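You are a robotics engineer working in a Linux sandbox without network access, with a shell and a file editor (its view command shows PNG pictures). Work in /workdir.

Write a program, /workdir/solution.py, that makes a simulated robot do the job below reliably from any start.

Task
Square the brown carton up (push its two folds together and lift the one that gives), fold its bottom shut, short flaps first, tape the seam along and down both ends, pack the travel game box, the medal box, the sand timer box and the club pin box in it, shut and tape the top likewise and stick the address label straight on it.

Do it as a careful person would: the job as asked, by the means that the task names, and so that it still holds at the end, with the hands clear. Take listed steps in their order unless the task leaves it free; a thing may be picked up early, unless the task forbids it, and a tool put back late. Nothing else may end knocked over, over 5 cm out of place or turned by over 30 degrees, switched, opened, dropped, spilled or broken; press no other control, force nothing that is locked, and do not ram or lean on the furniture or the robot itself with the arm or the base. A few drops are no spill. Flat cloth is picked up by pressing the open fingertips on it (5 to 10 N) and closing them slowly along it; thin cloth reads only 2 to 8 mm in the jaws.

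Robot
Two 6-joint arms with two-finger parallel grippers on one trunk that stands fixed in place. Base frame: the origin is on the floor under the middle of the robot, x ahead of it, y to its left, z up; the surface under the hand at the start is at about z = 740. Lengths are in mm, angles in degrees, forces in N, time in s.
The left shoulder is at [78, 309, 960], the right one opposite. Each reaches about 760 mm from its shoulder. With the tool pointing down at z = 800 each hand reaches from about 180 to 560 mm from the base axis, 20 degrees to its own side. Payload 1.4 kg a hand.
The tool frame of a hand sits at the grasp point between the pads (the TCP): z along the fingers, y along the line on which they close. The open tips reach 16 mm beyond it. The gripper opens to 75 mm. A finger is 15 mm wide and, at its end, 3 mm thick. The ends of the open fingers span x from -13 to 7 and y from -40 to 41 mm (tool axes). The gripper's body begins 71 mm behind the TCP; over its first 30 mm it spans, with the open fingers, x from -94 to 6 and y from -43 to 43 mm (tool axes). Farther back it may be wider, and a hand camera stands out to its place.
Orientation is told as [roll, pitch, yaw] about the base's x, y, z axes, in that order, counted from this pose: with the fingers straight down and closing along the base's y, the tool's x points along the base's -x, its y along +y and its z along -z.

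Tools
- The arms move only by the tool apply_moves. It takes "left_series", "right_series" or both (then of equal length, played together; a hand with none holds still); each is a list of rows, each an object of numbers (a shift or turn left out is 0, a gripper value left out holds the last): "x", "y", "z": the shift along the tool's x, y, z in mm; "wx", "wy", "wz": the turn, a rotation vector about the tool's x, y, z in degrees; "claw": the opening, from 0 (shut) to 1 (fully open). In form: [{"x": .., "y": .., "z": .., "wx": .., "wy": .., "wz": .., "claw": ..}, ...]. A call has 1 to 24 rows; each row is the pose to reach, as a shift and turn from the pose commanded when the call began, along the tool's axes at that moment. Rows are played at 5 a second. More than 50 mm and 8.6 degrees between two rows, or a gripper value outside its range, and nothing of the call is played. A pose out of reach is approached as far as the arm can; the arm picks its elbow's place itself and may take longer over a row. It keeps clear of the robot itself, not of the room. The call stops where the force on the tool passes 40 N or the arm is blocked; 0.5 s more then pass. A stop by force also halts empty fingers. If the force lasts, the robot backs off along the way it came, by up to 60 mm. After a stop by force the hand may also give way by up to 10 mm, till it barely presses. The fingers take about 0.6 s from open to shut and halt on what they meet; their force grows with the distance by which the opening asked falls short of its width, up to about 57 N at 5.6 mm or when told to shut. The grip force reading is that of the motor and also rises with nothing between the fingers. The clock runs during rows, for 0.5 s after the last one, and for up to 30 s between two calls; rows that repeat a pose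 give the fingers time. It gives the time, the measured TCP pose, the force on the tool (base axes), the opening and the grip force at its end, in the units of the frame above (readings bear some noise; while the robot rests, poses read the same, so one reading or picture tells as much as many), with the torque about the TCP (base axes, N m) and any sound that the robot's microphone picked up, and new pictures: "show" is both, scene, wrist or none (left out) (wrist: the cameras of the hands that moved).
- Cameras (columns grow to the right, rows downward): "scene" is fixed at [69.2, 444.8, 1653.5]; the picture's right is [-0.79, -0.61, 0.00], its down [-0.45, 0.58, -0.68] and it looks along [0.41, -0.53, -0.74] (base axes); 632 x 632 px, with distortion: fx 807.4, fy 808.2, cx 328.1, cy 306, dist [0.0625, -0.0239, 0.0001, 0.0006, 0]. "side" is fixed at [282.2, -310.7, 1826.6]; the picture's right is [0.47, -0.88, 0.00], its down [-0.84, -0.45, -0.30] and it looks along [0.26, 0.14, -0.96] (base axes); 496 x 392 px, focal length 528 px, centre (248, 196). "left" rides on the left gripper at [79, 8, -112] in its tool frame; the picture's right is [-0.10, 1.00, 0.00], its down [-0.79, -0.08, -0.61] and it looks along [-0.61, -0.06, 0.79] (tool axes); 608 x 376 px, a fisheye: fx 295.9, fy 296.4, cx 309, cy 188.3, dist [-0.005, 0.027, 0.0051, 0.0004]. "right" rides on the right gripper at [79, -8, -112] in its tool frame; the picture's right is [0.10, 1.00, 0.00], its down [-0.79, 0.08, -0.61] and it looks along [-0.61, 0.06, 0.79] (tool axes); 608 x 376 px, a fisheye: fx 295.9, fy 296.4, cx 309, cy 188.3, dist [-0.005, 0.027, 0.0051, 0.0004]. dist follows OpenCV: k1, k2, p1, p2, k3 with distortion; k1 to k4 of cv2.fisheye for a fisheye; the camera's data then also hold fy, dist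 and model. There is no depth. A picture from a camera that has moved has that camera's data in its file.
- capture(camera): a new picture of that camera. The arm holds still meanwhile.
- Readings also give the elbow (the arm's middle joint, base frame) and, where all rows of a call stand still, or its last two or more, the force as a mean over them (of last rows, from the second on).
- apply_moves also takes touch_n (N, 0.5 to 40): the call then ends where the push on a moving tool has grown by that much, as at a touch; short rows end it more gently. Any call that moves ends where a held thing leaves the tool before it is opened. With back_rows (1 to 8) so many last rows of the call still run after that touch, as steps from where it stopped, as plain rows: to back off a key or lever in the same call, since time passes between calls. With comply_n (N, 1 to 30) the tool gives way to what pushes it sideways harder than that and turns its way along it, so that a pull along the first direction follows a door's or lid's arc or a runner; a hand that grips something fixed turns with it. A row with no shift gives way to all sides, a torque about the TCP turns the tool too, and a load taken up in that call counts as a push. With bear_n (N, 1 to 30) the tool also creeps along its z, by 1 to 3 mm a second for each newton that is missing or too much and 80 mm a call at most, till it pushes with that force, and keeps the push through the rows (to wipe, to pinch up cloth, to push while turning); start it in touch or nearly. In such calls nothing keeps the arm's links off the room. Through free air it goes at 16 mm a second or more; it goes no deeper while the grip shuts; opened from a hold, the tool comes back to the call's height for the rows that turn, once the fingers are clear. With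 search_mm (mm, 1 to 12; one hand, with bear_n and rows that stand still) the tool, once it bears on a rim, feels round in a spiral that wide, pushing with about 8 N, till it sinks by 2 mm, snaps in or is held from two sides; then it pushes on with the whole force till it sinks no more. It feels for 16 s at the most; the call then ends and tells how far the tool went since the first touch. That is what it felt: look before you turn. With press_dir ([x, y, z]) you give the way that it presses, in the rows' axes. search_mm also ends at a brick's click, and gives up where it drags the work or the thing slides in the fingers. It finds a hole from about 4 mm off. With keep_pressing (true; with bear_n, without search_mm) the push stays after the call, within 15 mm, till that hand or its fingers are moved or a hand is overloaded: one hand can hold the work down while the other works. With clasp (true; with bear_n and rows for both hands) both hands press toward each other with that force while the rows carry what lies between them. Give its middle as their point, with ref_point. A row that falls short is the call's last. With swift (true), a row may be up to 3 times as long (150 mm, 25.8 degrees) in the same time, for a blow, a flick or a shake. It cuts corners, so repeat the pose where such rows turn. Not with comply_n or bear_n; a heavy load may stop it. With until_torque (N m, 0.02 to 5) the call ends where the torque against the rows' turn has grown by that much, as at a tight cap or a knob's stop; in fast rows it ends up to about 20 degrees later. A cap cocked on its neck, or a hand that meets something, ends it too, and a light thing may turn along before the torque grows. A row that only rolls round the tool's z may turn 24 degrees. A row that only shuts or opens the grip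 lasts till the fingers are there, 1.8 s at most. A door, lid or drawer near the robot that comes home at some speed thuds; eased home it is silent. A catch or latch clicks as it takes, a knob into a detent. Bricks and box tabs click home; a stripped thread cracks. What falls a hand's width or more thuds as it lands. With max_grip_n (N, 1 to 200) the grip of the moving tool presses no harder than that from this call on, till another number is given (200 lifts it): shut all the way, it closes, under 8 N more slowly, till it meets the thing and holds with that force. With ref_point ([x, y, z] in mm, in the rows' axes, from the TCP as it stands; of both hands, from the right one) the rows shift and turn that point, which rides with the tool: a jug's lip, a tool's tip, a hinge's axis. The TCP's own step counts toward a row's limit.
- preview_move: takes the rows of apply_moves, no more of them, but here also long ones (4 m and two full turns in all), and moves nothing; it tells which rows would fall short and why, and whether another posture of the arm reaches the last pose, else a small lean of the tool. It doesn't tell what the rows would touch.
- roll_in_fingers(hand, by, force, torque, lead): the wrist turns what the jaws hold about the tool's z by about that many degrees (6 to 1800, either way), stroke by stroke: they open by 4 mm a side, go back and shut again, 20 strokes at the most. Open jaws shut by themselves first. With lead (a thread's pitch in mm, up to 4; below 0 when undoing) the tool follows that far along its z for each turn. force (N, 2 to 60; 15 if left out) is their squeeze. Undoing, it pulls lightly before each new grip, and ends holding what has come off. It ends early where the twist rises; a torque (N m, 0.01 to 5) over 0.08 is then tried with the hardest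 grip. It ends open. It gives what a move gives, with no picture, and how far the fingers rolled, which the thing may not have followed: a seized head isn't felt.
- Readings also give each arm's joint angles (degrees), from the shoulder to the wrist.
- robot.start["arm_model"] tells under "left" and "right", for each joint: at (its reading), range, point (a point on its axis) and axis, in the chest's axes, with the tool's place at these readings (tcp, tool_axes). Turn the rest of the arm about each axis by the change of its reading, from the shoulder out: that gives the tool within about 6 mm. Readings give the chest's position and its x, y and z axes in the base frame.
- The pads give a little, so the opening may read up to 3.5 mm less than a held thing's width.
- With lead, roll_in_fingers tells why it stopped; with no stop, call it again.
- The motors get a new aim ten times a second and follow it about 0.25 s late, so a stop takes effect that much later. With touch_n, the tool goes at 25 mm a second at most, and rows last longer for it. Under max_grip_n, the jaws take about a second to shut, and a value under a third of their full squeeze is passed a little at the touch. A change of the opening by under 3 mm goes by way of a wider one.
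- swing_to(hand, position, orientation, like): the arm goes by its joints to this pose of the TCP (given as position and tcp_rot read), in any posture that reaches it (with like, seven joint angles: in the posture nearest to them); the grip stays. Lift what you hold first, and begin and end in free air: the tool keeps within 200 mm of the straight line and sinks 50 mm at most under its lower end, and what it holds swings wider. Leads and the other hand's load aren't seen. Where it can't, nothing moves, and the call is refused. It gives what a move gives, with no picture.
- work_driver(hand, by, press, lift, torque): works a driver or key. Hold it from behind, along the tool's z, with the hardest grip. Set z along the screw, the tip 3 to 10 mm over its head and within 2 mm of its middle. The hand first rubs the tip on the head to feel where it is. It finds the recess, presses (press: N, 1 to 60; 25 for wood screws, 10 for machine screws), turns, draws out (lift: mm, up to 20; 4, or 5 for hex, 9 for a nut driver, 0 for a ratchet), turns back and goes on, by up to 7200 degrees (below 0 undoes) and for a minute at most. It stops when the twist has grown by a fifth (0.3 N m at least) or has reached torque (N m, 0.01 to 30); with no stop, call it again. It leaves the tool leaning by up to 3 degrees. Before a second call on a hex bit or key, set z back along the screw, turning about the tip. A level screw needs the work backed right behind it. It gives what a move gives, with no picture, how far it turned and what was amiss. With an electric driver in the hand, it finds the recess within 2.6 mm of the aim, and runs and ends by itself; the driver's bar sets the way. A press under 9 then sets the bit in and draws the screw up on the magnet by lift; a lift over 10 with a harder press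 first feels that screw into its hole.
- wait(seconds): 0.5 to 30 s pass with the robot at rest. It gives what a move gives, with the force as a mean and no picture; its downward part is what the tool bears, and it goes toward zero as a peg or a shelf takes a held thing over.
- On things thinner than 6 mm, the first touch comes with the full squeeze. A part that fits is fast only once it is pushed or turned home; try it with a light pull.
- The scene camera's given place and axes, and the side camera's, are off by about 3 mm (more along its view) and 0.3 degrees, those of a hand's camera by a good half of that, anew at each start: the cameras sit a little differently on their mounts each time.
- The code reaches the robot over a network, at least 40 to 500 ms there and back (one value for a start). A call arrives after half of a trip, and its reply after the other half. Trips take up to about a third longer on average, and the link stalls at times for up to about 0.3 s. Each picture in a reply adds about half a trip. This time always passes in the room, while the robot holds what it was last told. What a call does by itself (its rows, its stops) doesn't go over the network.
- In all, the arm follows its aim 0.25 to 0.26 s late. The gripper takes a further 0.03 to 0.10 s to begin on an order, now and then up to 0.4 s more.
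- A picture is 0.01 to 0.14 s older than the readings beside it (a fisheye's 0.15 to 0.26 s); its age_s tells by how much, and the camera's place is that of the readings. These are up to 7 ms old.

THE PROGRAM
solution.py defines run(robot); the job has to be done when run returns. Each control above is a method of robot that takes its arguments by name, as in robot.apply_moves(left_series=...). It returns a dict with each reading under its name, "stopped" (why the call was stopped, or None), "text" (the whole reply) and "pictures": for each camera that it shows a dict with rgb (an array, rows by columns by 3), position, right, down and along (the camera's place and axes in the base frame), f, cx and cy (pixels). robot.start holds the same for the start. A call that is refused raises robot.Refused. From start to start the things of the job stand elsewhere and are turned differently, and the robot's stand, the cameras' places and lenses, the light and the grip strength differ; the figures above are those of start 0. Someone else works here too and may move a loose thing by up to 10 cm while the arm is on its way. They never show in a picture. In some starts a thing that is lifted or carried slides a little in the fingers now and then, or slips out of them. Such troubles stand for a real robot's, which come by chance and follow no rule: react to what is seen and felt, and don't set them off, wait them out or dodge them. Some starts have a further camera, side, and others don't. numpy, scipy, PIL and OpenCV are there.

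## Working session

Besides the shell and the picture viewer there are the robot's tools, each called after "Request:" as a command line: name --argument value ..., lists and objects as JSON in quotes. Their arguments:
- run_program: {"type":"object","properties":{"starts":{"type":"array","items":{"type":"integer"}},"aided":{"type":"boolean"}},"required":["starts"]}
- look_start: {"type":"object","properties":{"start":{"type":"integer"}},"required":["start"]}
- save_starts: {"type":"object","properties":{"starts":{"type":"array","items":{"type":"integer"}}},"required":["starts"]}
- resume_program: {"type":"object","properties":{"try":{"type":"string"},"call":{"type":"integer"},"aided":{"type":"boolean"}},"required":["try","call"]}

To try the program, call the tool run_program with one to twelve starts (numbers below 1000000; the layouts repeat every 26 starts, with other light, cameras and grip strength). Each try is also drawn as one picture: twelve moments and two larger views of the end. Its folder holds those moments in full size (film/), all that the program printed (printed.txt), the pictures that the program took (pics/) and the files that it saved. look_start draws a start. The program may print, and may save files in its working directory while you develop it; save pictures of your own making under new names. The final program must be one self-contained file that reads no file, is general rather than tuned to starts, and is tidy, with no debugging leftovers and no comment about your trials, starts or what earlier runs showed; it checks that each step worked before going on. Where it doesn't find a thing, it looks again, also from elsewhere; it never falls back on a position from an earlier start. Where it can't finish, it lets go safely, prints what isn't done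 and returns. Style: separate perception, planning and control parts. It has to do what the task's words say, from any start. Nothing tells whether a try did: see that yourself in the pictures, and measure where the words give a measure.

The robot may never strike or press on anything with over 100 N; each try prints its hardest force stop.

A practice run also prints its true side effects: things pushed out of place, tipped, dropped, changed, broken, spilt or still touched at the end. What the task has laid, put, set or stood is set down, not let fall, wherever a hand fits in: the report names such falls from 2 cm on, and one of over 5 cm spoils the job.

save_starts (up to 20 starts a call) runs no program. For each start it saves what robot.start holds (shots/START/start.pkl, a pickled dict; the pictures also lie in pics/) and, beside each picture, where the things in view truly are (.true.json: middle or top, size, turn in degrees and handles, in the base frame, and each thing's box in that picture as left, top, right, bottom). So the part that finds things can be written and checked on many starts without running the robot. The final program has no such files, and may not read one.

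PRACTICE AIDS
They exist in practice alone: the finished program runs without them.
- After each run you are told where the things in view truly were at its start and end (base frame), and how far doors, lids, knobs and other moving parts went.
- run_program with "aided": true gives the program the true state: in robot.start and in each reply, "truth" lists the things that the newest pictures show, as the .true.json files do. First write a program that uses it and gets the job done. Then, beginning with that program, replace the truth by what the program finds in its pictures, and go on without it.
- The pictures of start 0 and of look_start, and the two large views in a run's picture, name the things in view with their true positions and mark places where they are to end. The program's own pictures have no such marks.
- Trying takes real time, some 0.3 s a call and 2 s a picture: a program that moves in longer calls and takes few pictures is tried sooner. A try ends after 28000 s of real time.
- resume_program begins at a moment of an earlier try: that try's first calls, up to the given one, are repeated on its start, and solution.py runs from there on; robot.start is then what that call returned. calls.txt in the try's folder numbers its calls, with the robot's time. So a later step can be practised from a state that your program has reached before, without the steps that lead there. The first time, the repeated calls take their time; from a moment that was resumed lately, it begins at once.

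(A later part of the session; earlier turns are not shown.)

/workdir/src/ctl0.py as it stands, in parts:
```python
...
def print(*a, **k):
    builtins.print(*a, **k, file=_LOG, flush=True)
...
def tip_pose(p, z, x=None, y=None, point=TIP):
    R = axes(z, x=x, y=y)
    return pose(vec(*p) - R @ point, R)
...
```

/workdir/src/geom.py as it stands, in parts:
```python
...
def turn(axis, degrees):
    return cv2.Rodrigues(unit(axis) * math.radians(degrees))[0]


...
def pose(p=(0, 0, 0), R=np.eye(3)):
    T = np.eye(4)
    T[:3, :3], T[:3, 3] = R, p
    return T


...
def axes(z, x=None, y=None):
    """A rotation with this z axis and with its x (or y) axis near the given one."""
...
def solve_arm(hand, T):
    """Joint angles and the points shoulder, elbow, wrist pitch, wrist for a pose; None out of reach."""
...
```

```bash
cd /workdir
python3 - <<'E'
from util import *
for c in ((386,-246),(430,-100),(500,-200)):
  for z in (812,900):
    for a in (-90,0,90):
        R=turn(Y,a)@axes(-Y,x=-Z);T=pose([c[0],c[1]+113+16,z],R);s=solve_arm('left',T)
        print(c,z,a,None if s is None else (s[0],s[1][1:,2]))
  for zz in ([0.5,0.7,-0.5],[0.3,0.9,-0.3],[0.1,0.8,-0.6]):
    s=solve_arm('right',tip_pose([c[0],c[1]-113,850],zz,x=[-1,0,-.3]));print('R',zz,s[0])
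E
```

```text
(386, -246) 812 -90 (array([ 41.6,  67.5, 117.3, -94.8,  41.6, -90. ]), array([1061.1,  812. ,  812. ]))
(386, -246) 812 0 (array([ 37.6,  60. , 113.2, -83.2,  37.6,  -0. ]), array([1092.1,  856. ,  856. ]))
(386, -246) 812 90 (array([ 34.1,  71.8,  98.1, -79.9,  34.1,  90. ]), array([1042.6,  812. ,  812. ]))
(386, -246) 900 -90 (array([ 41.6,  48. , 125.6, -83.5,  41.6, -90. ]), array([1136.7,  900. ,  900. ]))
(386, -246) 900 0 (array([ 37.6,  42.5, 117.8, -70.4,  37.6,  -0. ]), array([1154.6,  944. ,  944. ]))
(386, -246) 900 90 (array([ 34.1,  54.9, 106. , -70.9,  34.1,  90. ]), array([1111.8,  900. ,  900. ]))
R [0.5, 0.7, -0.5] [-36.2  27.2 115.3  38.6  30.2 -35.4]
R [0.3, 0.9, -0.3] [-36.7  53.7  84.6  86.4  25.1 -69.5]
R [0.1, 0.8, -0.6] [-29.9  46.1  82.9  78.4  42.3 -52.7]
(430, -100) 812 -90 (array([  17.8,   66.8,  125.7, -102.4,   17.8,  -90. ]), array([1064.2,  812. ,  812. ]))
(430, -100) 812 0 (array([ 15.8,  58.1, 120.4, -88.5,  15.8,  -0. ]), array([1099.4,  856. ,  856. ]))
(430, -100) 812 90 (array([ 14.2,  70.2, 104. , -84.1,  14.2,  90. ]), array([1049.6,  812. ,  812. ]))
(430, -100) 900 -90 (array([ 17.8,  45.5, 134.5, -90. ,  17.8, -90. ]), array([1145.,  900.,  900.]))
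(430, -100) 900 0 (array([ 15.8,  39.4, 125.2, -74.5,  15.8,  -0. ]), array([1164.1,  944. ,  944. ]))
(430, -100) 900 90 (array([ 14.2,  52.7, 111.9, -74.5,  14.2,  90. ]), array([1120.1,  900. ,  900. ]))
R [0.5, 0.7, -0.5] [ -9.4  19.1 132.7  -8.9  39.1  10.2]
R [0.3, 0.9, -0.3] [-13.6  35.4 114.8  14.9  18.2  -6.3]
R [0.1, 0.8, -0.6] [ -8.   37.6  96.   47.5  36.7 -19.1]
(500, -200) 812 -90 (array([ 27.3,  71.7,  98.4, -80.1,  27.3, -90. ]), array([1043.1,  812. ,  812. ]))
(500, -200) 812 0 (array([ 24.9,  67.6,  90.5, -68. ,  24.9,  -0. ]), array([1060.8,  856. ,  856. ]))
(500, -200) 812 90 (array([ 22.9,  81.7,  69.6, -61.3,  22.9,  90. ]), array([998.1, 812. , 812. ]))
(500, -200) 900 -90 (array([ 27.3,  54.8, 106.3, -71.1,  27.3, -90. ]), array([1112.3,  900. ,  900. ]))
(500, -200) 900 0 (array([ 24.9,  52.8,  95.1, -57.9,  24.9,  -0. ]), array([1119.7,  944. ,  944. ]))
(500, -200) 900 90 (array([ 22.9,  66.3,  78.7, -55. ,  22.9,  90. ]), array([1066.1,  900. ,  900. ]))
R [0.5, 0.7, -0.5] [-21.6  36.4 101.3  19.7  33.   -7.8]
R [0.3, 0.9, -0.3] [-23.6  61.2  64.9  69.9  18.3 -38.7]
R [0.1, 0.8, -0.6] [-18.5  64.6  46.4  83.8  38.1 -36.2]
```

```bash
cd /workdir; ls; ls src exp runs
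```

```text
ba.py
c.py
exp
fit0.py
fit1.py
kin0.py
l.sh
mk.sh
mont.py
pics
runs
shots
solution.py
src
start0
t1.py
t2.py
t3.py
t4.py
t5.py
t6.py
t7.py
t8.py
t9.py
util.py
v.py
view
exp:
e1.py
e10.py
e11.py
e2.py
e3.py
e4.py
e5.py
e6.py
e7.py
e8.py
e9.py

runs:
003_start2
004_start19
005_start19
006_start19
007_start19
008_start14
008_start19
009_start19
010_start19
011_start19
012_start19
013_start19
014_start19
015_start19
016_start19
017_start19
018_start19
019_start19
020_start19
021_start19

src:
ctl0.py
edge0.py
geom.py
```

```bash
cd /workdir; cat src/geom.py; cat src/ctl0.py
```

```text
import math

import cv2
import numpy as np
from scipy.spatial.transform import Rotation

# ----------------------------------------------------------------------------
# Geometry: poses are 4 x 4 matrices in the base frame, in mm and degrees
# ----------------------------------------------------------------------------
X, Y, Z = np.eye(3)
FINGERS_DOWN = np.diag([-1.0, 1.0, -1.0])


def vec(*values):
    return np.array(values, float)


def unit(v):
    return np.asarray(v, float) / (np.linalg.norm(v) + 1e-12)


def turn(axis, degrees):
    return cv2.Rodrigues(unit(axis) * math.radians(degrees))[0]


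def rotvec(R):
    return Rotation.from_matrix(R[:3, :3]).as_rotvec(degrees=True)


def from_rotvec(w):
    return cv2.Rodrigues(np.radians(np.asarray(w, float)))[0]


def pose(p=(0, 0, 0), R=np.eye(3)):
    T = np.eye(4)
    T[:3, :3], T[:3, 3] = R, p
    return T


def inv(T):
    return pose(-T[:3, :3].T @ T[:3, 3], T[:3, :3].T)


def apply(T, points):
    return np.asarray(points, float) @ T[:3, :3].T + T[:3, 3]


def shifted(T, d):
    return pose(T[:3, 3] + d, T[:3, :3])


def about(point, axis, degrees):
    """The motion that turns about a line."""
    R = turn(axis, degrees)
    return pose(np.asarray(point, float) - R @ point, R)


def axes(z, x=None, y=None):
    """A rotation with this z axis and with its x (or y) axis near the given one."""
    z = unit(z)
    if x is None:
        x = np.cross(y, z)
    x = unit(x - np.dot(x, z) * z)
    return np.column_stack([x, np.cross(z, x), z])


def rpy_to_rot(rpy):
    return Rotation.from_euler("xyz", rpy, degrees=True).as_matrix() @ FINGERS_DOWN


def rot_to_rpy(R):
    return Rotation.from_matrix(R[:3, :3] @ FINGERS_DOWN).as_euler("xyz", degrees=True)


def blend(A, B, s):
    R = A[:3, :3] @ from_rotvec(s * rotvec(A[:3, :3].T @ B[:3, :3]))
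    return pose((1 - s) * A[:3, 3] + s * B[:3, 3], R)


def gap(A, B):
    """Distance and angle between two poses."""
    cos = (np.trace(A[:3, :3].T @ B[:3, :3]) - 1) / 2
    return np.linalg.norm(A[:3, 3] - B[:3, 3]), math.degrees(math.acos(min(1.0, max(-1.0, cos))))


def wrap(degrees, period=360.0):
    return (degrees + period / 2) % period - period / 2


def heading(v):
    return math.degrees(math.atan2(v[1], v[0]))


def level(degrees):
    return vec(math.cos(math.radians(degrees)), math.sin(math.radians(degrees)), 0)


# ----------------------------------------------------------------------------
# The arms' kinematics
# ----------------------------------------------------------------------------
SIDE = {"left": 1.0, "right": -1.0}
ARM_BASE = {hand: vec(60, 300 * s, 960) for hand, s in SIDE.items()}
SHOULDER_OUT, UPPER_ARM, WRIST_LINK = 20.0, 264.0, 74.0
FOREARM, FOREARM_BEND = math.hypot(245, 60), math.atan2(60, 245)
WRIST_IN_TOOL = vec(-44, 0, -166.3)
JOINT_RANGE = np.array([[-148, 173], [-88, 118], [2, 175], [-88, 88], [2, 178], [-118, 118]], float)


def solve_arm(hand, T):
    """Joint angles and the points shoulder, elbow, wrist pitch, wrist for a pose; None out of reach."""
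    R = T[:3, :3]
    wrist = T[:3, 3] + R @ WRIST_IN_TOOL
    d = wrist - ARM_BASE[hand]
    azimuth = math.atan2(d[1], d[0])
    out = vec(math.cos(azimuth), math.sin(azimuth), 0)
    normal = vec(-out[1], out[0], 0)
    z = R[:, 2]
    link = z - (z @ normal) * normal
    size = math.sqrt(link @ link)
    if size < 1e-3:
        return None
    link = link / size
    u = math.hypot(d[0], d[1]) - SHOULDER_OUT - WRIST_LINK * (link @ out)
    v = d[2] - WRIST_LINK * link[2]
    cos = (u * u + v * v - UPPER_ARM ** 2 - FOREARM ** 2) / (2 * UPPER_ARM * FOREARM)
    if abs(cos) > 1:
        return None
    bend = math.acos(cos)
    upper = math.atan2(v, u) + math.atan2(FOREARM * math.sin(bend), UPPER_ARM + FOREARM * cos)
    fore = upper - bend - FOREARM_BEND
    pitch = math.atan2(link[2], link @ out)
    x_unrolled = link[2] * out - (link @ out) * Z
    y_unrolled = vec(z[1] * x_unrolled[2] - z[2] * x_unrolled[1], z[2] * x_unrolled[0] - z[0] * x_unrolled[2],
                     z[0] * x_unrolled[1] - z[1] * x_unrolled[0])
    roll = math.atan2(R[:, 0] @ y_unrolled, R[:, 0] @ x_unrolled)
    s = SIDE[hand]
    q = np.degrees([-s * azimuth, math.pi / 2 - upper, bend + FOREARM_BEND, fore - pitch,
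                    math.pi / 2 + s * math.asin(max(-1.0, min(1.0, z @ normal))), -s * roll])
    q[3] = wrap(q[3])
    shoulder = ARM_BASE[hand] + SHOULDER_OUT * out
    elbow = shoulder + UPPER_ARM * (math.cos(upper) * out + math.sin(upper) * Z)
    return q, np.array([shoulder, elbow, wrist - WRIST_LINK * link, wrist])


def arm_frames(hand, q):
    """The tool's pose, and each joint's point and axis, for joint angles."""
    s = SIDE[hand]
    points = np.array([[0, 0, 0], [20, 0, 0], [20, 0, 264], [265, 0, 324], [339, 0, 324], [339, 0, 324]]) + ARM_BASE[hand]
    joint_axes = np.array([-s * Z, Y, Y, Y, s * Z, -s * X])
    T = np.eye(4)
    for i, angle in enumerate(q - vec(0, 0, 90, 0, 90, 0)):
        step = about(points[i], joint_axes[i], angle)
        points[i], joint_axes[i] = apply(T, points[i]), T[:3, :3] @ joint_axes[i]
        T = T @ step
    return T @ pose(ARM_BASE[hand] + [505.3, 0, 280], np.column_stack([-Z, Y, X])), points, joint_axes


def joint_margin(hand, T):
    """Degrees left to the nearest joint limit or to the stretched elbow; negative out of reach."""
    solution = solve_arm(hand, T)
    if solution is None:
        return -90.0
    q = solution[0]
    return min(np.min(q - JOINT_RANGE[:, 0]), np.min(JOINT_RANGE[:, 1] - q), q[2] - 24.0)


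# ----------------------------------------------------------------------------
# Cameras
# ----------------------------------------------------------------------------
class View:
    """One picture with its camera."""

    def __init__(self, picture, name=""):
        self.name = name
        self.rgb = np.asarray(picture["rgb"])
        R = np.column_stack([picture["right"], picture["down"], picture["along"]]).astype(float)
        u, _, vt = np.linalg.svd(R)
        self.T = pose(picture["position"], u @ vt)
        self.focal = vec(picture["f"], picture.get("fy", picture["f"]))
        self.centre = vec(picture["cx"], picture["cy"])
        self.dist = np.asarray(picture.get("dist", np.zeros(5)), float)
        self.fisheye = picture.get("model") == "fisheye"
        self.size = self.rgb.shape[1], self.rgb.shape[0]

    @property
    def position(self):
        return self.T[:3, 3]

    def project(self, points):
        return self.pixels((np.asarray(points, float) - self.T[:3, 3]) @ self.T[:3, :3])

    def pixels(self, p):
        """Pixels of points in the camera's own frame."""
        x, y, z = p[..., 0], p[..., 1], p[..., 2]
        k = self.dist
        if self.fisheye:
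            r = np.hypot(x, y) + 1e-9
            a = np.arctan2(r, z)
            a2 = np.minimum(a * a, 3.0)
            s = a * (1 + a2 * (k[0] + a2 * (k[1] + a2 * (k[2] + a2 * k[3])))) / r
            u, v = x * s, y * s
        else:
            z = np.maximum(z, 1e-3)
            x, y = x / z, y / z
            r2 = np.minimum(x * x + y * y, 1.0)
            s = 1 + r2 * (k[0] + r2 * (k[1] + r2 * k[4]))
            u = x * s + 2 * k[2] * x * y + k[3] * (r2 + 2 * x * x)
            v = y * s + 2 * k[3] * x * y + k[2] * (r2 + 2 * y * y)
        return np.stack([u, v], -1) * self.focal + self.centre - 0.5

    def rays(self, pixels):
        """Unit directions in the base frame."""
        d = (np.asarray(pixels, float) + 0.5 - self.centre) / self.focal
        k = self.dist
        if self.fisheye:
            r = np.hypot(d[..., 0], d[..., 1]) + 1e-9
            a = r.copy()
            for _ in range(10):
                a2 = a * a
                a = r / (1 + a2 * (k[0] + a2 * (k[1] + a2 * (k[2] + a2 * k[3]))))
            own = np.concatenate([d * (np.sin(a) / r)[..., None], np.cos(a)[..., None]], -1)
        else:
            own = np.concatenate([d, np.ones_like(d[..., :1])], -1)
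            for _ in range(6):
                own[..., :2] += d - (self.pixels(own) + 0.5 - self.centre) / self.focal
            own /= np.linalg.norm(own, axis=-1, keepdims=True)
        return own @ self.T[:3, :3].T

    def on_plane(self, pixels, z):
        d = self.rays(pixels)
        return self.position + d * ((z - self.position[2]) / np.minimum(d[..., 2], -1e-6))[..., None]

    def inside(self, pixels, margin=0):
        return np.all((pixels >= margin) & (pixels <= vec(*self.size) - 1 - margin), axis=-1)

import builtins, pickle, os, glob
_LOG = open("log.txt", "a")
def print(*a, **k):
    builtins.print(*a, **k, file=_LOG, flush=True)
HANDS = ("left", "right")
np.set_printoptions(precision=1, suppress=True, linewidth=170)
ERR19 = {"right": vec(0.44,0.12,-0.07,0.35,0.53,-4.3), "left": vec(-0.53,1.08,-0.66,2.42,0.95,-3.65)}
TIP = vec(0, 0, 16)
STIFFNESS = vec(80, 80, 80, 10, 10, 10) * 1000 * math.pi / 180   # N mm per degree

def levers(hand, q, point):
    T, p, a = arm_frames(hand, q)
    return np.cross(a, apply(T, point) - p)

class Aim:
    def __init__(self, T, force=(0, 0, 0), point=TIP):
        self.T, self.force, self.point = T, vec(*force), vec(*point)
    def toward(self, o, s):
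        return Aim(blend(self.T, o.T, s), self.force + s * (o.force - self.force), self.point + s * (o.point - self.point))
def as_aim(a): return a if isinstance(a, Aim) else Aim(a)

class Rig:
    def __init__(self, robot, err=ERR19, state=None):
        self.robot = robot
        self.err = err
        self.last = robot.start
        self.n = 0
        self.states = {}
        self.load = {h: None for h in HANDS}
        if state:
            run, n = state
            S = pickle.load(open(glob.glob(f"/workdir/runs/{run:03d}_*")[0] + "/states.pkl", "rb"))
            self.states = {k: v for k, v in S.items() if k <= n}
            self.cmd, aim, self.last = (dict(d) for d in S[max(self.states)])
            self.aim = {h: Aim(*a) for h, a in aim.items()}
            self.n = n
        else:
            self.cmd = {h: self.nominal(h) for h in HANDS}
            self.aim = {h: Aim(self.read(h)) for h in HANDS}

    def keep(self):
        self.n += 1
        self.states[self.n] = (dict(self.cmd), {h: (a.T, a.force, a.point) for h, a in self.aim.items()}, {k: v for k, v in self.last.items() if k != "pictures"})
        pickle.dump(self.states, open("states.pkl", "wb"))

    def nominal(self, hand):
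        return pose(self.last[hand + "_position"], rpy_to_rot(self.last[hand + "_tcp_rot"]))

    def q(self, hand):
        return np.delete(self.last[hand + "_joint angles"], 2)

    def read(self, hand):
        return arm_frames(hand, self.q(hand) + self.err[hand])[0]

    def command(self, hand, aim):
        T = aim.T
        s = solve_arm(hand, T)
        if s is None: raise RuntimeError(f"out of reach {hand} {T[:3,3]} {rot_to_rpy(T)}")
        q = s[0] - self.err[hand] + levers(hand, s[0], aim.point) @ aim.force / STIFFNESS
        if self.load[hand] is not None:
            q = q + levers(hand, s[0], self.load[hand][1]) @ (Z * self.load[hand][0]) / STIFFNESS
        if np.any(q < JOINT_RANGE[:,0]+.5) or np.any(q > JOINT_RANGE[:,1]-.5) or q[2] < 16: raise RuntimeError(f"limit {hand} {T[:3,3]} {rot_to_rpy(T)} {q}")
        return arm_frames(hand, q)[0]

    def force(self, hand):
        q = self.q(hand)
        tau = (solve_arm(hand, self.cmd[hand])[0] - q) * STIFFNESS
        if self.load[hand] is not None: tau = tau - levers(hand, q, self.load[hand][1]) @ (Z * self.load[hand][0])
        w = 1 / vec(600, 600, 600, 100, 100, 100)
        return np.linalg.lstsq(levers(hand, q, self.aim[hand].point) * w[:, None], tau * w, rcond=None)[0]

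    def rows(self, hand, poses, claw):
        B = inv(self.cmd[hand])
        out = []
        for i, T in enumerate(poses):
            D = B @ T
            row = dict(zip(("x", "y", "z", "wx", "wy", "wz"), map(float, [*D[:3, 3], *rotvec(D)])))
            if claw is not None:
                row["claw"] = float(claw)
            out.append(row)
        return out

    def play(self, paths, claw=None, **options):
        claw = claw or {}
        n = max(len(p) for p in paths.values())
        paths = {h: list(p) + [p[-1]] * (n - len(p)) for h, p in paths.items()}
        cmds = {h: [self.command(h, T) for T in p] for h, p in paths.items()}
        for i in range(0, n, 24):
            args = {h + "_series": self.rows(h, c[i:i + 24], claw.get(h)) for h, c in cmds.items()}
            self.last = self.robot.apply_moves(**args, **options)
            extra = [l for l in self.last["text"].split("\n") if not l.startswith(("stops so", "time", "left_", "right_", "chest", "left joints", "right joints"))]
            if extra: print("  TEXT", extra)
            for h in paths:
                self.aim[h], self.cmd[h] = paths[h][:i + 24][-1], cmds[h][:i + 24][-1]
            bad = self.last["stopped"] or "out of reach" in self.last["text"]
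            if bad:
                print("STOP", self.last["stopped"])
                for h in paths:
                    self.aim[h], self.cmd[h] = Aim(self.read(h)), self.nominal(h)
            self.keep()
            if bad: return False
        return True

    def go(self, left=None, right=None, step=40, spin=7.5, claw=None, hold=0, **options):
        goals = {h: [as_aim(a) for a in (g if isinstance(g, list) else [g])] for h, g in (("left", left), ("right", right)) if g is not None}
        paths = {h: [] for h in goals}
        at = {h: self.aim[h] for h in goals}
        for k in range(max(len(g) for g in goals.values())):
            to = {h: g[min(k, len(g) - 1)] for h, g in goals.items()}
            gaps = np.array([gap(self.command(h, at[h]), self.command(h, to[h])) for h in goals] + [gap(at[h].T, to[h].T) for h in goals])
            n = max(1, math.ceil((gaps / [step, spin]).max()))
            for h in goals:
                paths[h] += [at[h].toward(to[h], (i + 1) / n) for i in range(n)]
            at = to
        for h in paths:
            paths[h] += [paths[h][-1]] * hold
        return self.play(paths, claw, **options)

    def joints(self, left=None, right=None, claw=None, hold=0):
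        paths = {}
        for h, T in (("left", left), ("right", right)):
            if T is None: continue
            a, b = solve_arm(h, self.aim[h].T)[0], solve_arm(h, T)[0]
            for n in range(1, 200):
                p = [arm_frames(h, a + (b - a) * i / n)[0] for i in range(n + 1)]
                if all(gap(A, B)[0] < 42 and gap(A, B)[1] < 7.8 for A, B in zip(p, p[1:])): break
            paths[h] = [Aim(T) for T in p[1:] + [p[-1]] * hold]
        return self.play(paths, claw)

    def grip(self, hand, claw, **options):
        return self.play({hand: [self.aim[hand]] * 4}, {hand: claw}, **options)

    def wait(self, s):
        self.last = self.robot.wait(seconds=s); self.keep()

    def look(self, camera, keys=None):
        r = self.robot.capture(camera=camera)
        self.keep()
        self.seen = r
        v = View(r["pictures"][camera], camera)
        if camera in HANDS: v.T = self.read(camera) @ inv(self.nominal(camera)) @ v.T
        pickle.dump((v.T, {h: self.read(h) for h in HANDS}, r["pictures"][camera], r.get("truth")), open(f"v{self.n:03d}_{camera}.pkl", "wb"))
        if keys: show_truth(r, keys, self.n)
        return v

    def tell(self, tag="", hands=HANDS):
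        for h in hands:
            T, A = self.read(h), self.aim[h]
            print(f"[{self.n}] {tag} {h[0]} pt", apply(T, A.point), "err", apply(T, A.point) - apply(A.T, A.point), rotvec(T[:3,:3] @ A.T[:3,:3].T), "F", self.force(h),
                  "w", self.last[h + "_width"])

CAMERA_IN_TOOL = {h: pose([79, 8 * s, -112], axes([-0.6087, -0.061 * s, 0.791], x=[-0.098 * s, 0.995, 0])) for h, s in SIDE.items()}
HAND_POINTS = np.array([[0,40,16],[0,-40,16],[-94,43,-71],[-94,-43,-71],[6,43,-71],[6,-43,-71],[95,0,-112],[-44,0,-200]],float)
def viewpoint(hand, eye, target, floor=810, prefer=None):
    best=None
    for off in ([0,-10],[0,-18],[15,-15],[-15,-15],[30,-20],[-30,-20]):
      for a in range(0,360,10):
        R = axes(vec(*target)-vec(*eye), x=[0.01,1,0]) @ turn(Z,a) @ turn(Y,off[0]) @ turn(X,off[1])
        T = pose(eye,R) @ inv(CAMERA_IN_TOOL[hand])
        m = joint_margin(hand,T)
        low = apply(T,HAND_POINTS)[:,2].min()
        s = min(m,15)-max(0,floor-low)*2-np.hypot(*off)*0.1
        if prefer is not None: s-=gap(T,prefer)[1]*0.02
        if best is None or s>best[0]: best=(s,T)
    return best

def truth(r):
    return {t['name'].replace('brown carton','c').strip():t for t in (r.get('truth') or [])}
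def show_truth(r, keys=None, n=""):
    T=truth(r); out=[]
    for k,t in sorted(T.items()):
        if keys and k!='c' and not any(j in k for j in keys): continue
        if 'now' in t: out.append(f"{k[2:].replace(' flap','')}={t['now']:.1f}")
        elif 'inside' not in k: out.append(f"{k}@{[int(v) for v in t['centre']]} yaw {t['yaw']:.0f} tilt {t['tilt']} z{[int(v) for v in t['foot_top_z']]}")
    print(f'  [{n}] T:', '; '.join(out))

def tip_pose(p, z, x=None, y=None, point=TIP):
    R = axes(z, x=x, y=y)
    return pose(vec(*p) - R @ point, R)
def tip(p, z, x=None, y=None, point=TIP, force=(0,0,0)):
    return Aim(tip_pose(p, z, x, y, point), force, point)
sin = lambda a: math.sin(math.radians(a))
cos = lambda a: math.cos(math.radians(a))
ROLLER=vec(141,-50,0)
def grasp(t,gx=-45,flip=True,gz=0):
    return pose([gx,-17,gz],axes([sin(t),0,-cos(t)],y=-Y if flip else Y))
def gun(c,psi,s,z,lean):
    d=level(psi);gx=-Z*cos(lean)-d*sin(lean);gy=-d*cos(lean)+Z*sin(lean)
    R=np.column_stack([gx,gy,np.cross(gx,gy)])
    return pose(vec(c[0],c[1],z)+d*s-R@ROLLER,R)
```

```bash
cd /workdir; cat src/edge0.py; cat util.py; cat exp/e5.py; cat exp/e11.py; cat mk.sh l.sh v.py c.py
```

```text
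TABLE = 740.0
LENGTH, WIDTH, BOARD, FLAP = 220.0, 150.0, 3.5, 74.5
WALLS = ("front", "right", "back", "left")
HALF_WALL = {"front": 50.5, "back": 50.5, "left": 47.0, "right": 47.0}


def carton_panels(skew=90.0, flaps=None):
    """The carton's boards as name -> (pose, half sizes).

    Carton frame: origin in the middle of the front wall's inner face, x along that wall toward the right
    wall, y toward the top, z into the carton. flaps: (wall, end) -> fold angle, end -1 bottom, +1 top.
    """
    up = vec(math.cos(math.radians(skew)), 0, math.sin(math.radians(skew)))
    corners = [-LENGTH / 2 * X, LENGTH / 2 * X, LENGTH / 2 * X + WIDTH * up, -LENGTH / 2 * X + WIDTH * up]
    panels = {}
    for i, wall in enumerate(WALLS):
        a, b = corners[i], corners[(i + 1) % 4]
        along, span = unit(b - a), np.linalg.norm(b - a)
        face = pose((a + b) / 2, np.column_stack([along, Y, np.cross(along, Y)]))
        panels[wall] = face @ pose([0, 0, -BOARD / 2]), vec(span / 2, HALF_WALL[wall], BOARD / 2)
        for end in (-1, 1):
            angle = (flaps or {}).get((wall, end), 0.0)
            hinge = face @ pose([0, end * HALF_WALL[wall], 0], turn(X, end * angle))
            panels[wall, end] = hinge @ pose([0, end * FLAP / 2, -BOARD / 2]), vec(span / 2 - 2.5, FLAP / 2, BOARD / 2)
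    return panels


def hidden(boxes, eye, points):
    """Which points some box hides from the eye."""
    out = np.zeros(len(points), bool)
    for T, half in boxes:
        o = (eye - T[:3, 3]) @ T[:3, :3]
        d = (points - eye) @ T[:3, :3]
        d = np.where(np.abs(d) < 1e-9, 1e-9, d)
        a, b = (-half + 0.2 - o) / d, (half - 0.2 - o) / d
        enter, leave = np.minimum(a, b).max(1), np.maximum(a, b).min(1)
        out |= (enter < leave) & (enter < 0.999) & (leave > 0)
    return out


def box_edges(T, half, eye, step):
    """Points and directions, in the box's frame, along its outline and its broad ridges as the eye sees them."""
    o = (eye - T[:3, 3]) @ T[:3, :3]
    points, dirs = [np.zeros((0, 3))], [np.zeros((0, 3))]
    for k in range(3):
        i, j = (k + 1) % 3, (k + 2) % 3
        n = int(2 * half[k] / step)
        if n < 2:
            continue
        for si in (-1, 1):
            for sj in (-1, 1):
                seen = int(si * o[i] > half[i]) + int(sj * o[j] > half[j])
                if seen == 1 or (seen == 2 and min(half[i], half[j]) > 4):
                    p = np.zeros((n, 3))
                    p[:, k], p[:, i], p[:, j] = ((np.arange(n) + 0.5) / n * 2 - 1) * half[k], si * half[i], sj * half[j]
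                    points.append(p)
                    dirs.append(np.tile(np.eye(3)[k], (n, 1)))
    return np.vstack(points), np.vstack(dirs)
import sys,os,json,glob,pickle
_s=open('/workdir/src/ctl0.py').read().replace('_LOG = open("log.txt", "a")','_LOG = sys.stdout')
exec(open('/workdir/src/geom.py').read()+_s+open('/workdir/src/edge0.py').read())
def loadpic(f):
    d=json.load(open(f[:-4]+'.json'));d['rgb']=cv2.imread(f)[:,:,::-1].copy();return d
def trueview(f,err=ERR19):
    v=View(loadpic(f));h=f[:-4].split('_')[-1]
    if h in HANDS:
        T=v.T@inv(CAMERA_IN_TOOL[h]);q=solve_arm(h,T)[0]
        v.T=arm_frames(h,q+err[h])[0]@CAMERA_IN_TOOL[h]
    return v
def ortho(v,F,xr,yr,s=3,grid=10):
    xs=np.arange(xr[0],xr[1],1/s);ys=np.arange(yr[1],yr[0],-1/s)
    P=np.stack([*np.meshgrid(xs,ys),np.zeros((len(ys),len(xs)))],-1)
    uv=v.project(apply(F,P)).astype(np.float32)
    im=cv2.remap(v.rgb[:,:,::-1].copy(),uv[...,0],uv[...,1],cv2.INTER_CUBIC)
    im=(255*(im/255.)**0.7).astype(np.uint8)
    for x in range(int(np.ceil(xr[0]/grid))*grid,xr[1],grid):
        for y in range(int(np.ceil(yr[0]/grid))*grid,yr[1],grid):
            cv2.circle(im,(int((x-xr[0])*s),int((yr[1]-y)*s)),2 if x%50==0 and y%50==0 else 1,(255,0,0),-1)
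        if x%50==0: cv2.putText(im,str(x),(int((x-xr[0])*s),12),0,.4,(255,0,0))
    for y in range(int(np.ceil(yr[0]/50))*50,yr[1],50): cv2.putText(im,str(y),(0,int((yr[1]-y)*s)),0,.4,(255,0,0))
    return im
def show(ims,cols=2):
    rows=[ims[i:i+cols] for i in range(0,len(ims),cols)]
    rows=[np.hstack([np.pad(i,((0,max(j.shape[0] for j in r)-i.shape[0]),(0,0),(0,0))) for i in r]) for r in rows]
    W=max(r.shape[1] for r in rows)
    cv2.imwrite('/workdir/view/a.jpg',np.vstack([np.pad(r,((0,0),(0,W-r.shape[1]),(0,0))) for r in rows]),[cv2.IMWRITE_JPEG_QUALITY,92])
def run(robot):
    g = Rig(robot)
    cx, ya, yb = 385, -75, -295
    Z_ = lambda s,t: vec(0.1,-s*sin(t),-cos(t))
    L = lambda y,z,f=(0,0,0): tip([cx,y,z], Z_(1,33), x=[-1,0,0], point=vec(0,0,16), force=f)
    R = lambda y,z,t,f=(0,0,0): tip([cx,y,z], Z_(-1,t), x=[-1,0,0], point=vec(0,5,9), force=f)
    K=["right wall","left wall"]
    g.go(left=[L(-62,900),L(-62,770)], right=[R(-380,860,5),R(-456,800,5),R(-456,770,5)], claw={"left":0,"right":0})
    g.go(left=L(-64,741), right=R(-456,751,5), hold=2,step=10); g.tell()
    g.go(left=L(-72,741,(0,-2,-3)), right=R(-445,751,5,(0,3,0)), step=4); g.tell("in")
    def at(th,f,down=0):
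        C=vec(0,yb-150*cos(th),743.5+150*sin(th)); d=unit(vec(0,ya,743.5)-C); a=math.degrees(math.asin(-d[2]))
        P=C-d*3.5*(th>10)+Z*2.5*(th<=10)
        return L(-72,741,-d*f*[1,1,0]-Z*3), R(P[1],P[2],min(5,12-a),d*f-Z*down)
    for ths,fs in (([2],[12]),([5],[12]),([5],[18]),([8],[22]),([12,20],[20,16]),([30,40,50],[12,9,7]),([60,70,80,90],[6,5,5,5])):
        w=[at(t,f,1.0*(t>25)) for t,f in zip(ths,fs)]
        g.go(left=[a for a,b in w],right=[b for a,b in w],step=8); g.tell(f"{ths[-1]} {fs[-1]}"); g.look("side",K)
    g.go(left=L(-20,800))
    w=[at(t,4,3) for t in (100,110)]
    g.go(right=[b for a,b in w],step=8); g.tell(); g.look("side",K)
    g.go(right=R(-300,920,-10),step=8); g.look("side",K)
    g.wait(10); g.look("side",K)
def run(robot):
    g = Rig(robot, state=(14,17))
    cx, ya, yb = 385, -175, -395
    Z_ = lambda s,t: vec(0.1,-s*sin(t),-cos(t))
    K=["right wall","left wall"]
    R = lambda y,z,t,f=(0,0,0): tip([cx,y,z], Z_(-1,t), x=[-1,0,0], point=vec(0,5,9), force=f)
    a,b=g.aim["left"],g.aim["right"]
    g.go(left=tip([cx,-70,757], vec(0.2,-0.6,-0.75), x=[-1,0,0],force=(0,-2,0)),right=Aim(b.T,(0,2.5,-3),b.point),step=6); g.tell(); g.look("side",K)
    g.go(left=tip([cx,-168,757], vec(0.3,-0.65,-0.7), x=[-1,0,0],force=(0,-4,0)),right=Aim(shifted(b.T,[0,-100,0]),(0,2.5,-3),b.point),step=10); g.tell(); g.look("side",K)
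    def at(th,f):
        return R(yb-150*cos(th)-1,743.5+150*sin(th)+3,-25,f)
    g.go(right=at(100,(0,1,-5)),step=8); g.tell(); g.look("side",K)
    g.go(left=[shifted(g.aim["left"].T,[0,70,50]),tip_pose([330,200,950],-Z,x=-X)])
    for top in (140,150):
        g.go(right=[at(t,(0,0.5,-3)) for t in range(105,top+1,5)],step=10,hold=1); g.tell("top",["right"]); g.look("side",K)
        g.go(right=[at(t,(0,0,-2)) for t in range(top,104,-5)],step=10); g.tell("back",["right"]); g.look("side",K)
        g.go(right=[at(t,(0,0,-1)) for t in range(100,84,-5)],step=6); g.look("side",K)
        g.go(right=shifted(g.aim["right"].T,[0,-10,20]),step=5); g.look("side",K)
        g.go(right=[at(80,(0,0,-1)),at(90,(0,1,-4)),at(100,(0,1,-4))] if top==140 else shifted(g.aim["right"].T,[0,-40,40]),step=6); g.look("side",K)
#!/bin/bash
# usage: mk.sh exp.py
cat src/geom.py src/ctl0.py $1 > solution.py
#!/bin/bash
d=$(ls -d /workdir/runs/* | tail -1); cat $d/log.txt
#!/usr/bin/env python3
"""v.py RUN pattern [cols] [scale] [start:stop]: montage of pictures of a run"""
import sys,glob,cv2,numpy as np,os
run=sorted(glob.glob('/workdir/runs/*'))[-1] if sys.argv[1]=='l' else glob.glob(f'/workdir/runs/{int(sys.argv[1]):03d}_*')[0]
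fs=[]
for p in sys.argv[2].split(','): fs+=sorted(glob.glob(f'{run}/{p}'))
cols=int(sys.argv[3]) if len(sys.argv)>3 else 3
sc=float(sys.argv[4]) if len(sys.argv)>4 else 1
if len(sys.argv)>5: fs=eval('fs[%s]'%sys.argv[5])
ims=[]
for f in fs:
    im=cv2.imread(f);im=cv2.resize(im,None,fx=sc,fy=sc,interpolation=cv2.INTER_AREA if sc<1 else cv2.INTER_CUBIC)
    cv2.putText(im,os.path.basename(f)[:-4],(4,14),0,.5,(0,0,255),1);ims.append(im)
rows=[ims[i:i+cols] for i in range(0,len(ims),cols)]
rows=[np.hstack([np.pad(i,((0,max(j.shape[0] for j in r)-i.shape[0]),(0,0),(0,0))) for i in r]) for r in rows]
W=max(r.shape[1] for r in rows)
out=np.vstack([np.pad(r,((0,0),(0,W-r.shape[1]),(0,0))) for r in rows])
cv2.imwrite('/workdir/view/a.jpg',out,[cv2.IMWRITE_JPEG_QUALITY,92]);print(run,len(fs),out.shape)
#!/usr/bin/env python3
"""c.py RUN pattern cols scale x0 y0 x1 y1 [slice]: cropped montage"""
import sys,glob,cv2,os
from util import show
run=sorted(glob.glob('/workdir/runs/*'))[-1] if sys.argv[1]=='l' else glob.glob(f'/workdir/runs/{int(sys.argv[1]):03d}_*')[0]
fs=[]
for p in sys.argv[2].split(','): fs+=sorted(glob.glob(f'{run}/{p}'))
if len(sys.argv)>9: fs=eval('fs[%s]'%sys.argv[9])
sc=float(sys.argv[4]);x0,y0,x1,y1=map(int,sys.argv[5:9]);ims=[]
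for f in fs:
    im=cv2.resize(cv2.imread(f)[y0:y1,x0:x1],None,fx=sc,fy=sc,interpolation=cv2.INTER_CUBIC);cv2.putText(im,os.path.basename(f)[:-4],(4,14),0,.5,(0,0,255),1);ims.append(im)
show(ims,int(sys.argv[3]))
```

View /workdir/start0/pics/000_scene.png

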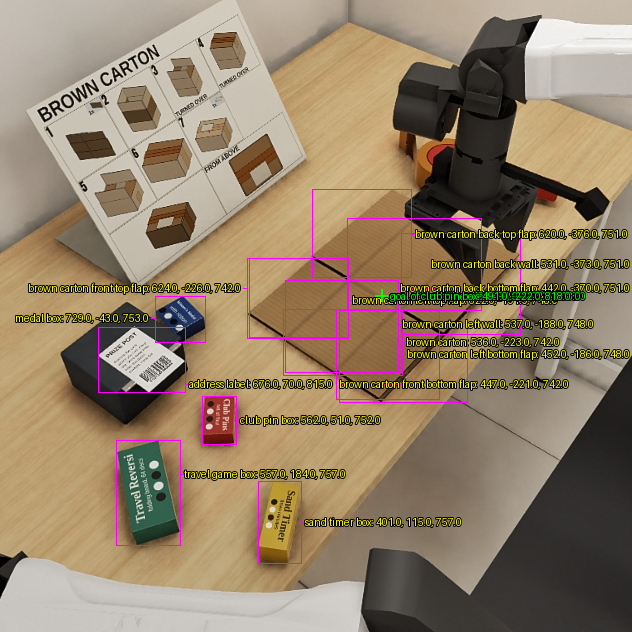

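```bash
cd /workdir; ls start0 start0/pics shots/19 shots/19/pics; cat shots/19/pics/*side.true.json | head -c 6000
```

```text
shots/19:
pics
start.pkl

shots/19/pics:
000_left.json
000_left.png
000_left.true.json
000_right.json
000_right.png
000_right.true.json
000_scene.json
000_scene.png
000_scene.true.json
000_side.json
000_side.png
000_side.true.json

start0:
pics

start0/pics:
000_left.json
000_left.png
000_right.json
000_right.png
000_scene.json
000_scene.png
000_side.json
000_side.png
{"time_s": 0.0, "things": [{"name": "brown carton", "centre": [385.0, -185.0, 742.0], "size": [220.0, 101.0, 4.0], "yaw": -90.0, "tilt": 0, "foot_top_z": [740.0, 743.0]}, {"name": "travel game box", "centre": [277.0, 9.0, 757.0], "size": [115.0, 52.0, 34.0], "yaw": -129.0, "tilt": 0, "foot_top_z": [740.0, 774.0], "box": [362, 200, 397, 252]}, {"name": "brown carton inside", "top": [340.0, -185.0, 818.0], "size": [208.0, 138.0], "yaw": -90.0}, {"name": "medal box", "centre": [562.0, -93.0, 753.0], "size": [56.0, 50.0, 26.0], "yaw": -63.0, "tilt": 0, "foot_top_z": [740.0, 766.0], "box": [248, 267, 278, 296]}, {"name": "sand timer box", "centre": [274.0, 145.0, 757.0], "size": [85.0, 34.0, 34.0], "yaw": 165.0, "tilt": 0, "foot_top_z": [740.0, 774.0]}, {"name": "club pin box", "centre": [452.0, 147.0, 752.0], "size": [60.0, 40.0, 24.0], "yaw": -104.0, "tilt": 0, "foot_top_z": [740.0, 764.0], "box": [358, 308, 391, 341]}, {"name": "address label", "centre": [526.0, 70.0, 815.0], "size": [64.0, 96.0, 0.0], "yaw": -90.0, "tilt": 0, "foot_top_z": [814.0, 816.0], "box": [305, 296, 358, 352]}, {"name": "brown carton left bottom flap", "centre": [300.0, -150.0, 748.0], "handles": [[270.0, -174.0, 749.0]], "moves": "turns", "axis": [0.0, -1.0, 0.03], "pivot": [338.0, -150.0, 748.0], "now": 0.0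, "shut_open": [90.0, 0.0], "box": [290, 162, 354, 219]}, {"name": "brown carton front bottom flap", "centre": [296.0, -185.0, 742.0], "handles": [[266.0, -149.0, 742.0]], "moves": "turns", "axis": [0.0, 1.0, 0.0], "pivot": [334.0, -185.0, 742.0], "now": 0.0, "shut_open": [90.0, 0.0], "box": [290, 159, 355, 197]}, {"name": "brown carton left wall", "centre": [385.0, -150.0, 748.0], "moves": "turns", "axis": [-1.0, 0.0, 0.0], "pivot": [385.0, -225.0, 749.0], "now": 2.0, "shut_open": [90.0, 0.0], "box": [262, 177, 334, 248]}, {"name": "label feeder", "centre": [561.0, 70.0, 777.0], "size": [120.0, 118.0, 75.0], "yaw": -90.0, "tilt": 0, "foot_top_z": [740.0, 815.0], "box": [278, 298, 357, 378]}, {"name": "brown carton left top flap", "centre": [470.0, -150.0, 748.0], "handles": [[500.0, -150.0, 748.0]], "moves": "turns", "axis": [0.0, 1.0, -0.03], "pivot": [432.0, -150.0, 748.0], "now": 0.0, "shut_open": [90.0, 0.0], "box": [240, 204, 306, 270]}, {"name": "brown carton back bottom flap", "centre": [296.0, -335.0, 751.0], "handles": [[266.0, -371.0, 751.0]], "moves": "turns", "axis": [0.0, -1.0, 0.0], "pivot": [334.0, -335.0, 751.0], "now": 0.0, "shut_open": [90.0, 0.0], "box": [229, 99, 306, 175]}, {"name": "brown carton front top flap", "centre": [474.0, -185.0, 742.0], "handles": [[504.0, -185.0, 742.0]], "moves": "turns", "axis": [0.0, -1.0, 0.0], "pivot": [436.0, -185.0, 742.0], "now": 0.0, "shut_open": [90.0, 0.0], "box": [219, 204, 283, 271]}, {"name": "brown carton back wall", "centre": [385.0, -335.0, 751.0], "moves": "turns", "axis": [-1.0, 0.0, 0.0], "pivot": [385.0, -445.0, 749.0], "now": 178.0, "shut_open": [90.0, 0.0], "box": [198, 117, 290, 205]}, {"name": "brown carton right bottom flap", "centre": [300.0, -370.0, 744.0], "handles": [[270.0, -346.0, 744.0]],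 "moves": "turns", "axis": [0.0, 1.0, -0.03], "pivot": [338.0, -370.0, 744.0], "now": -0.0, "shut_open": [90.0, 0.0]}]}
```

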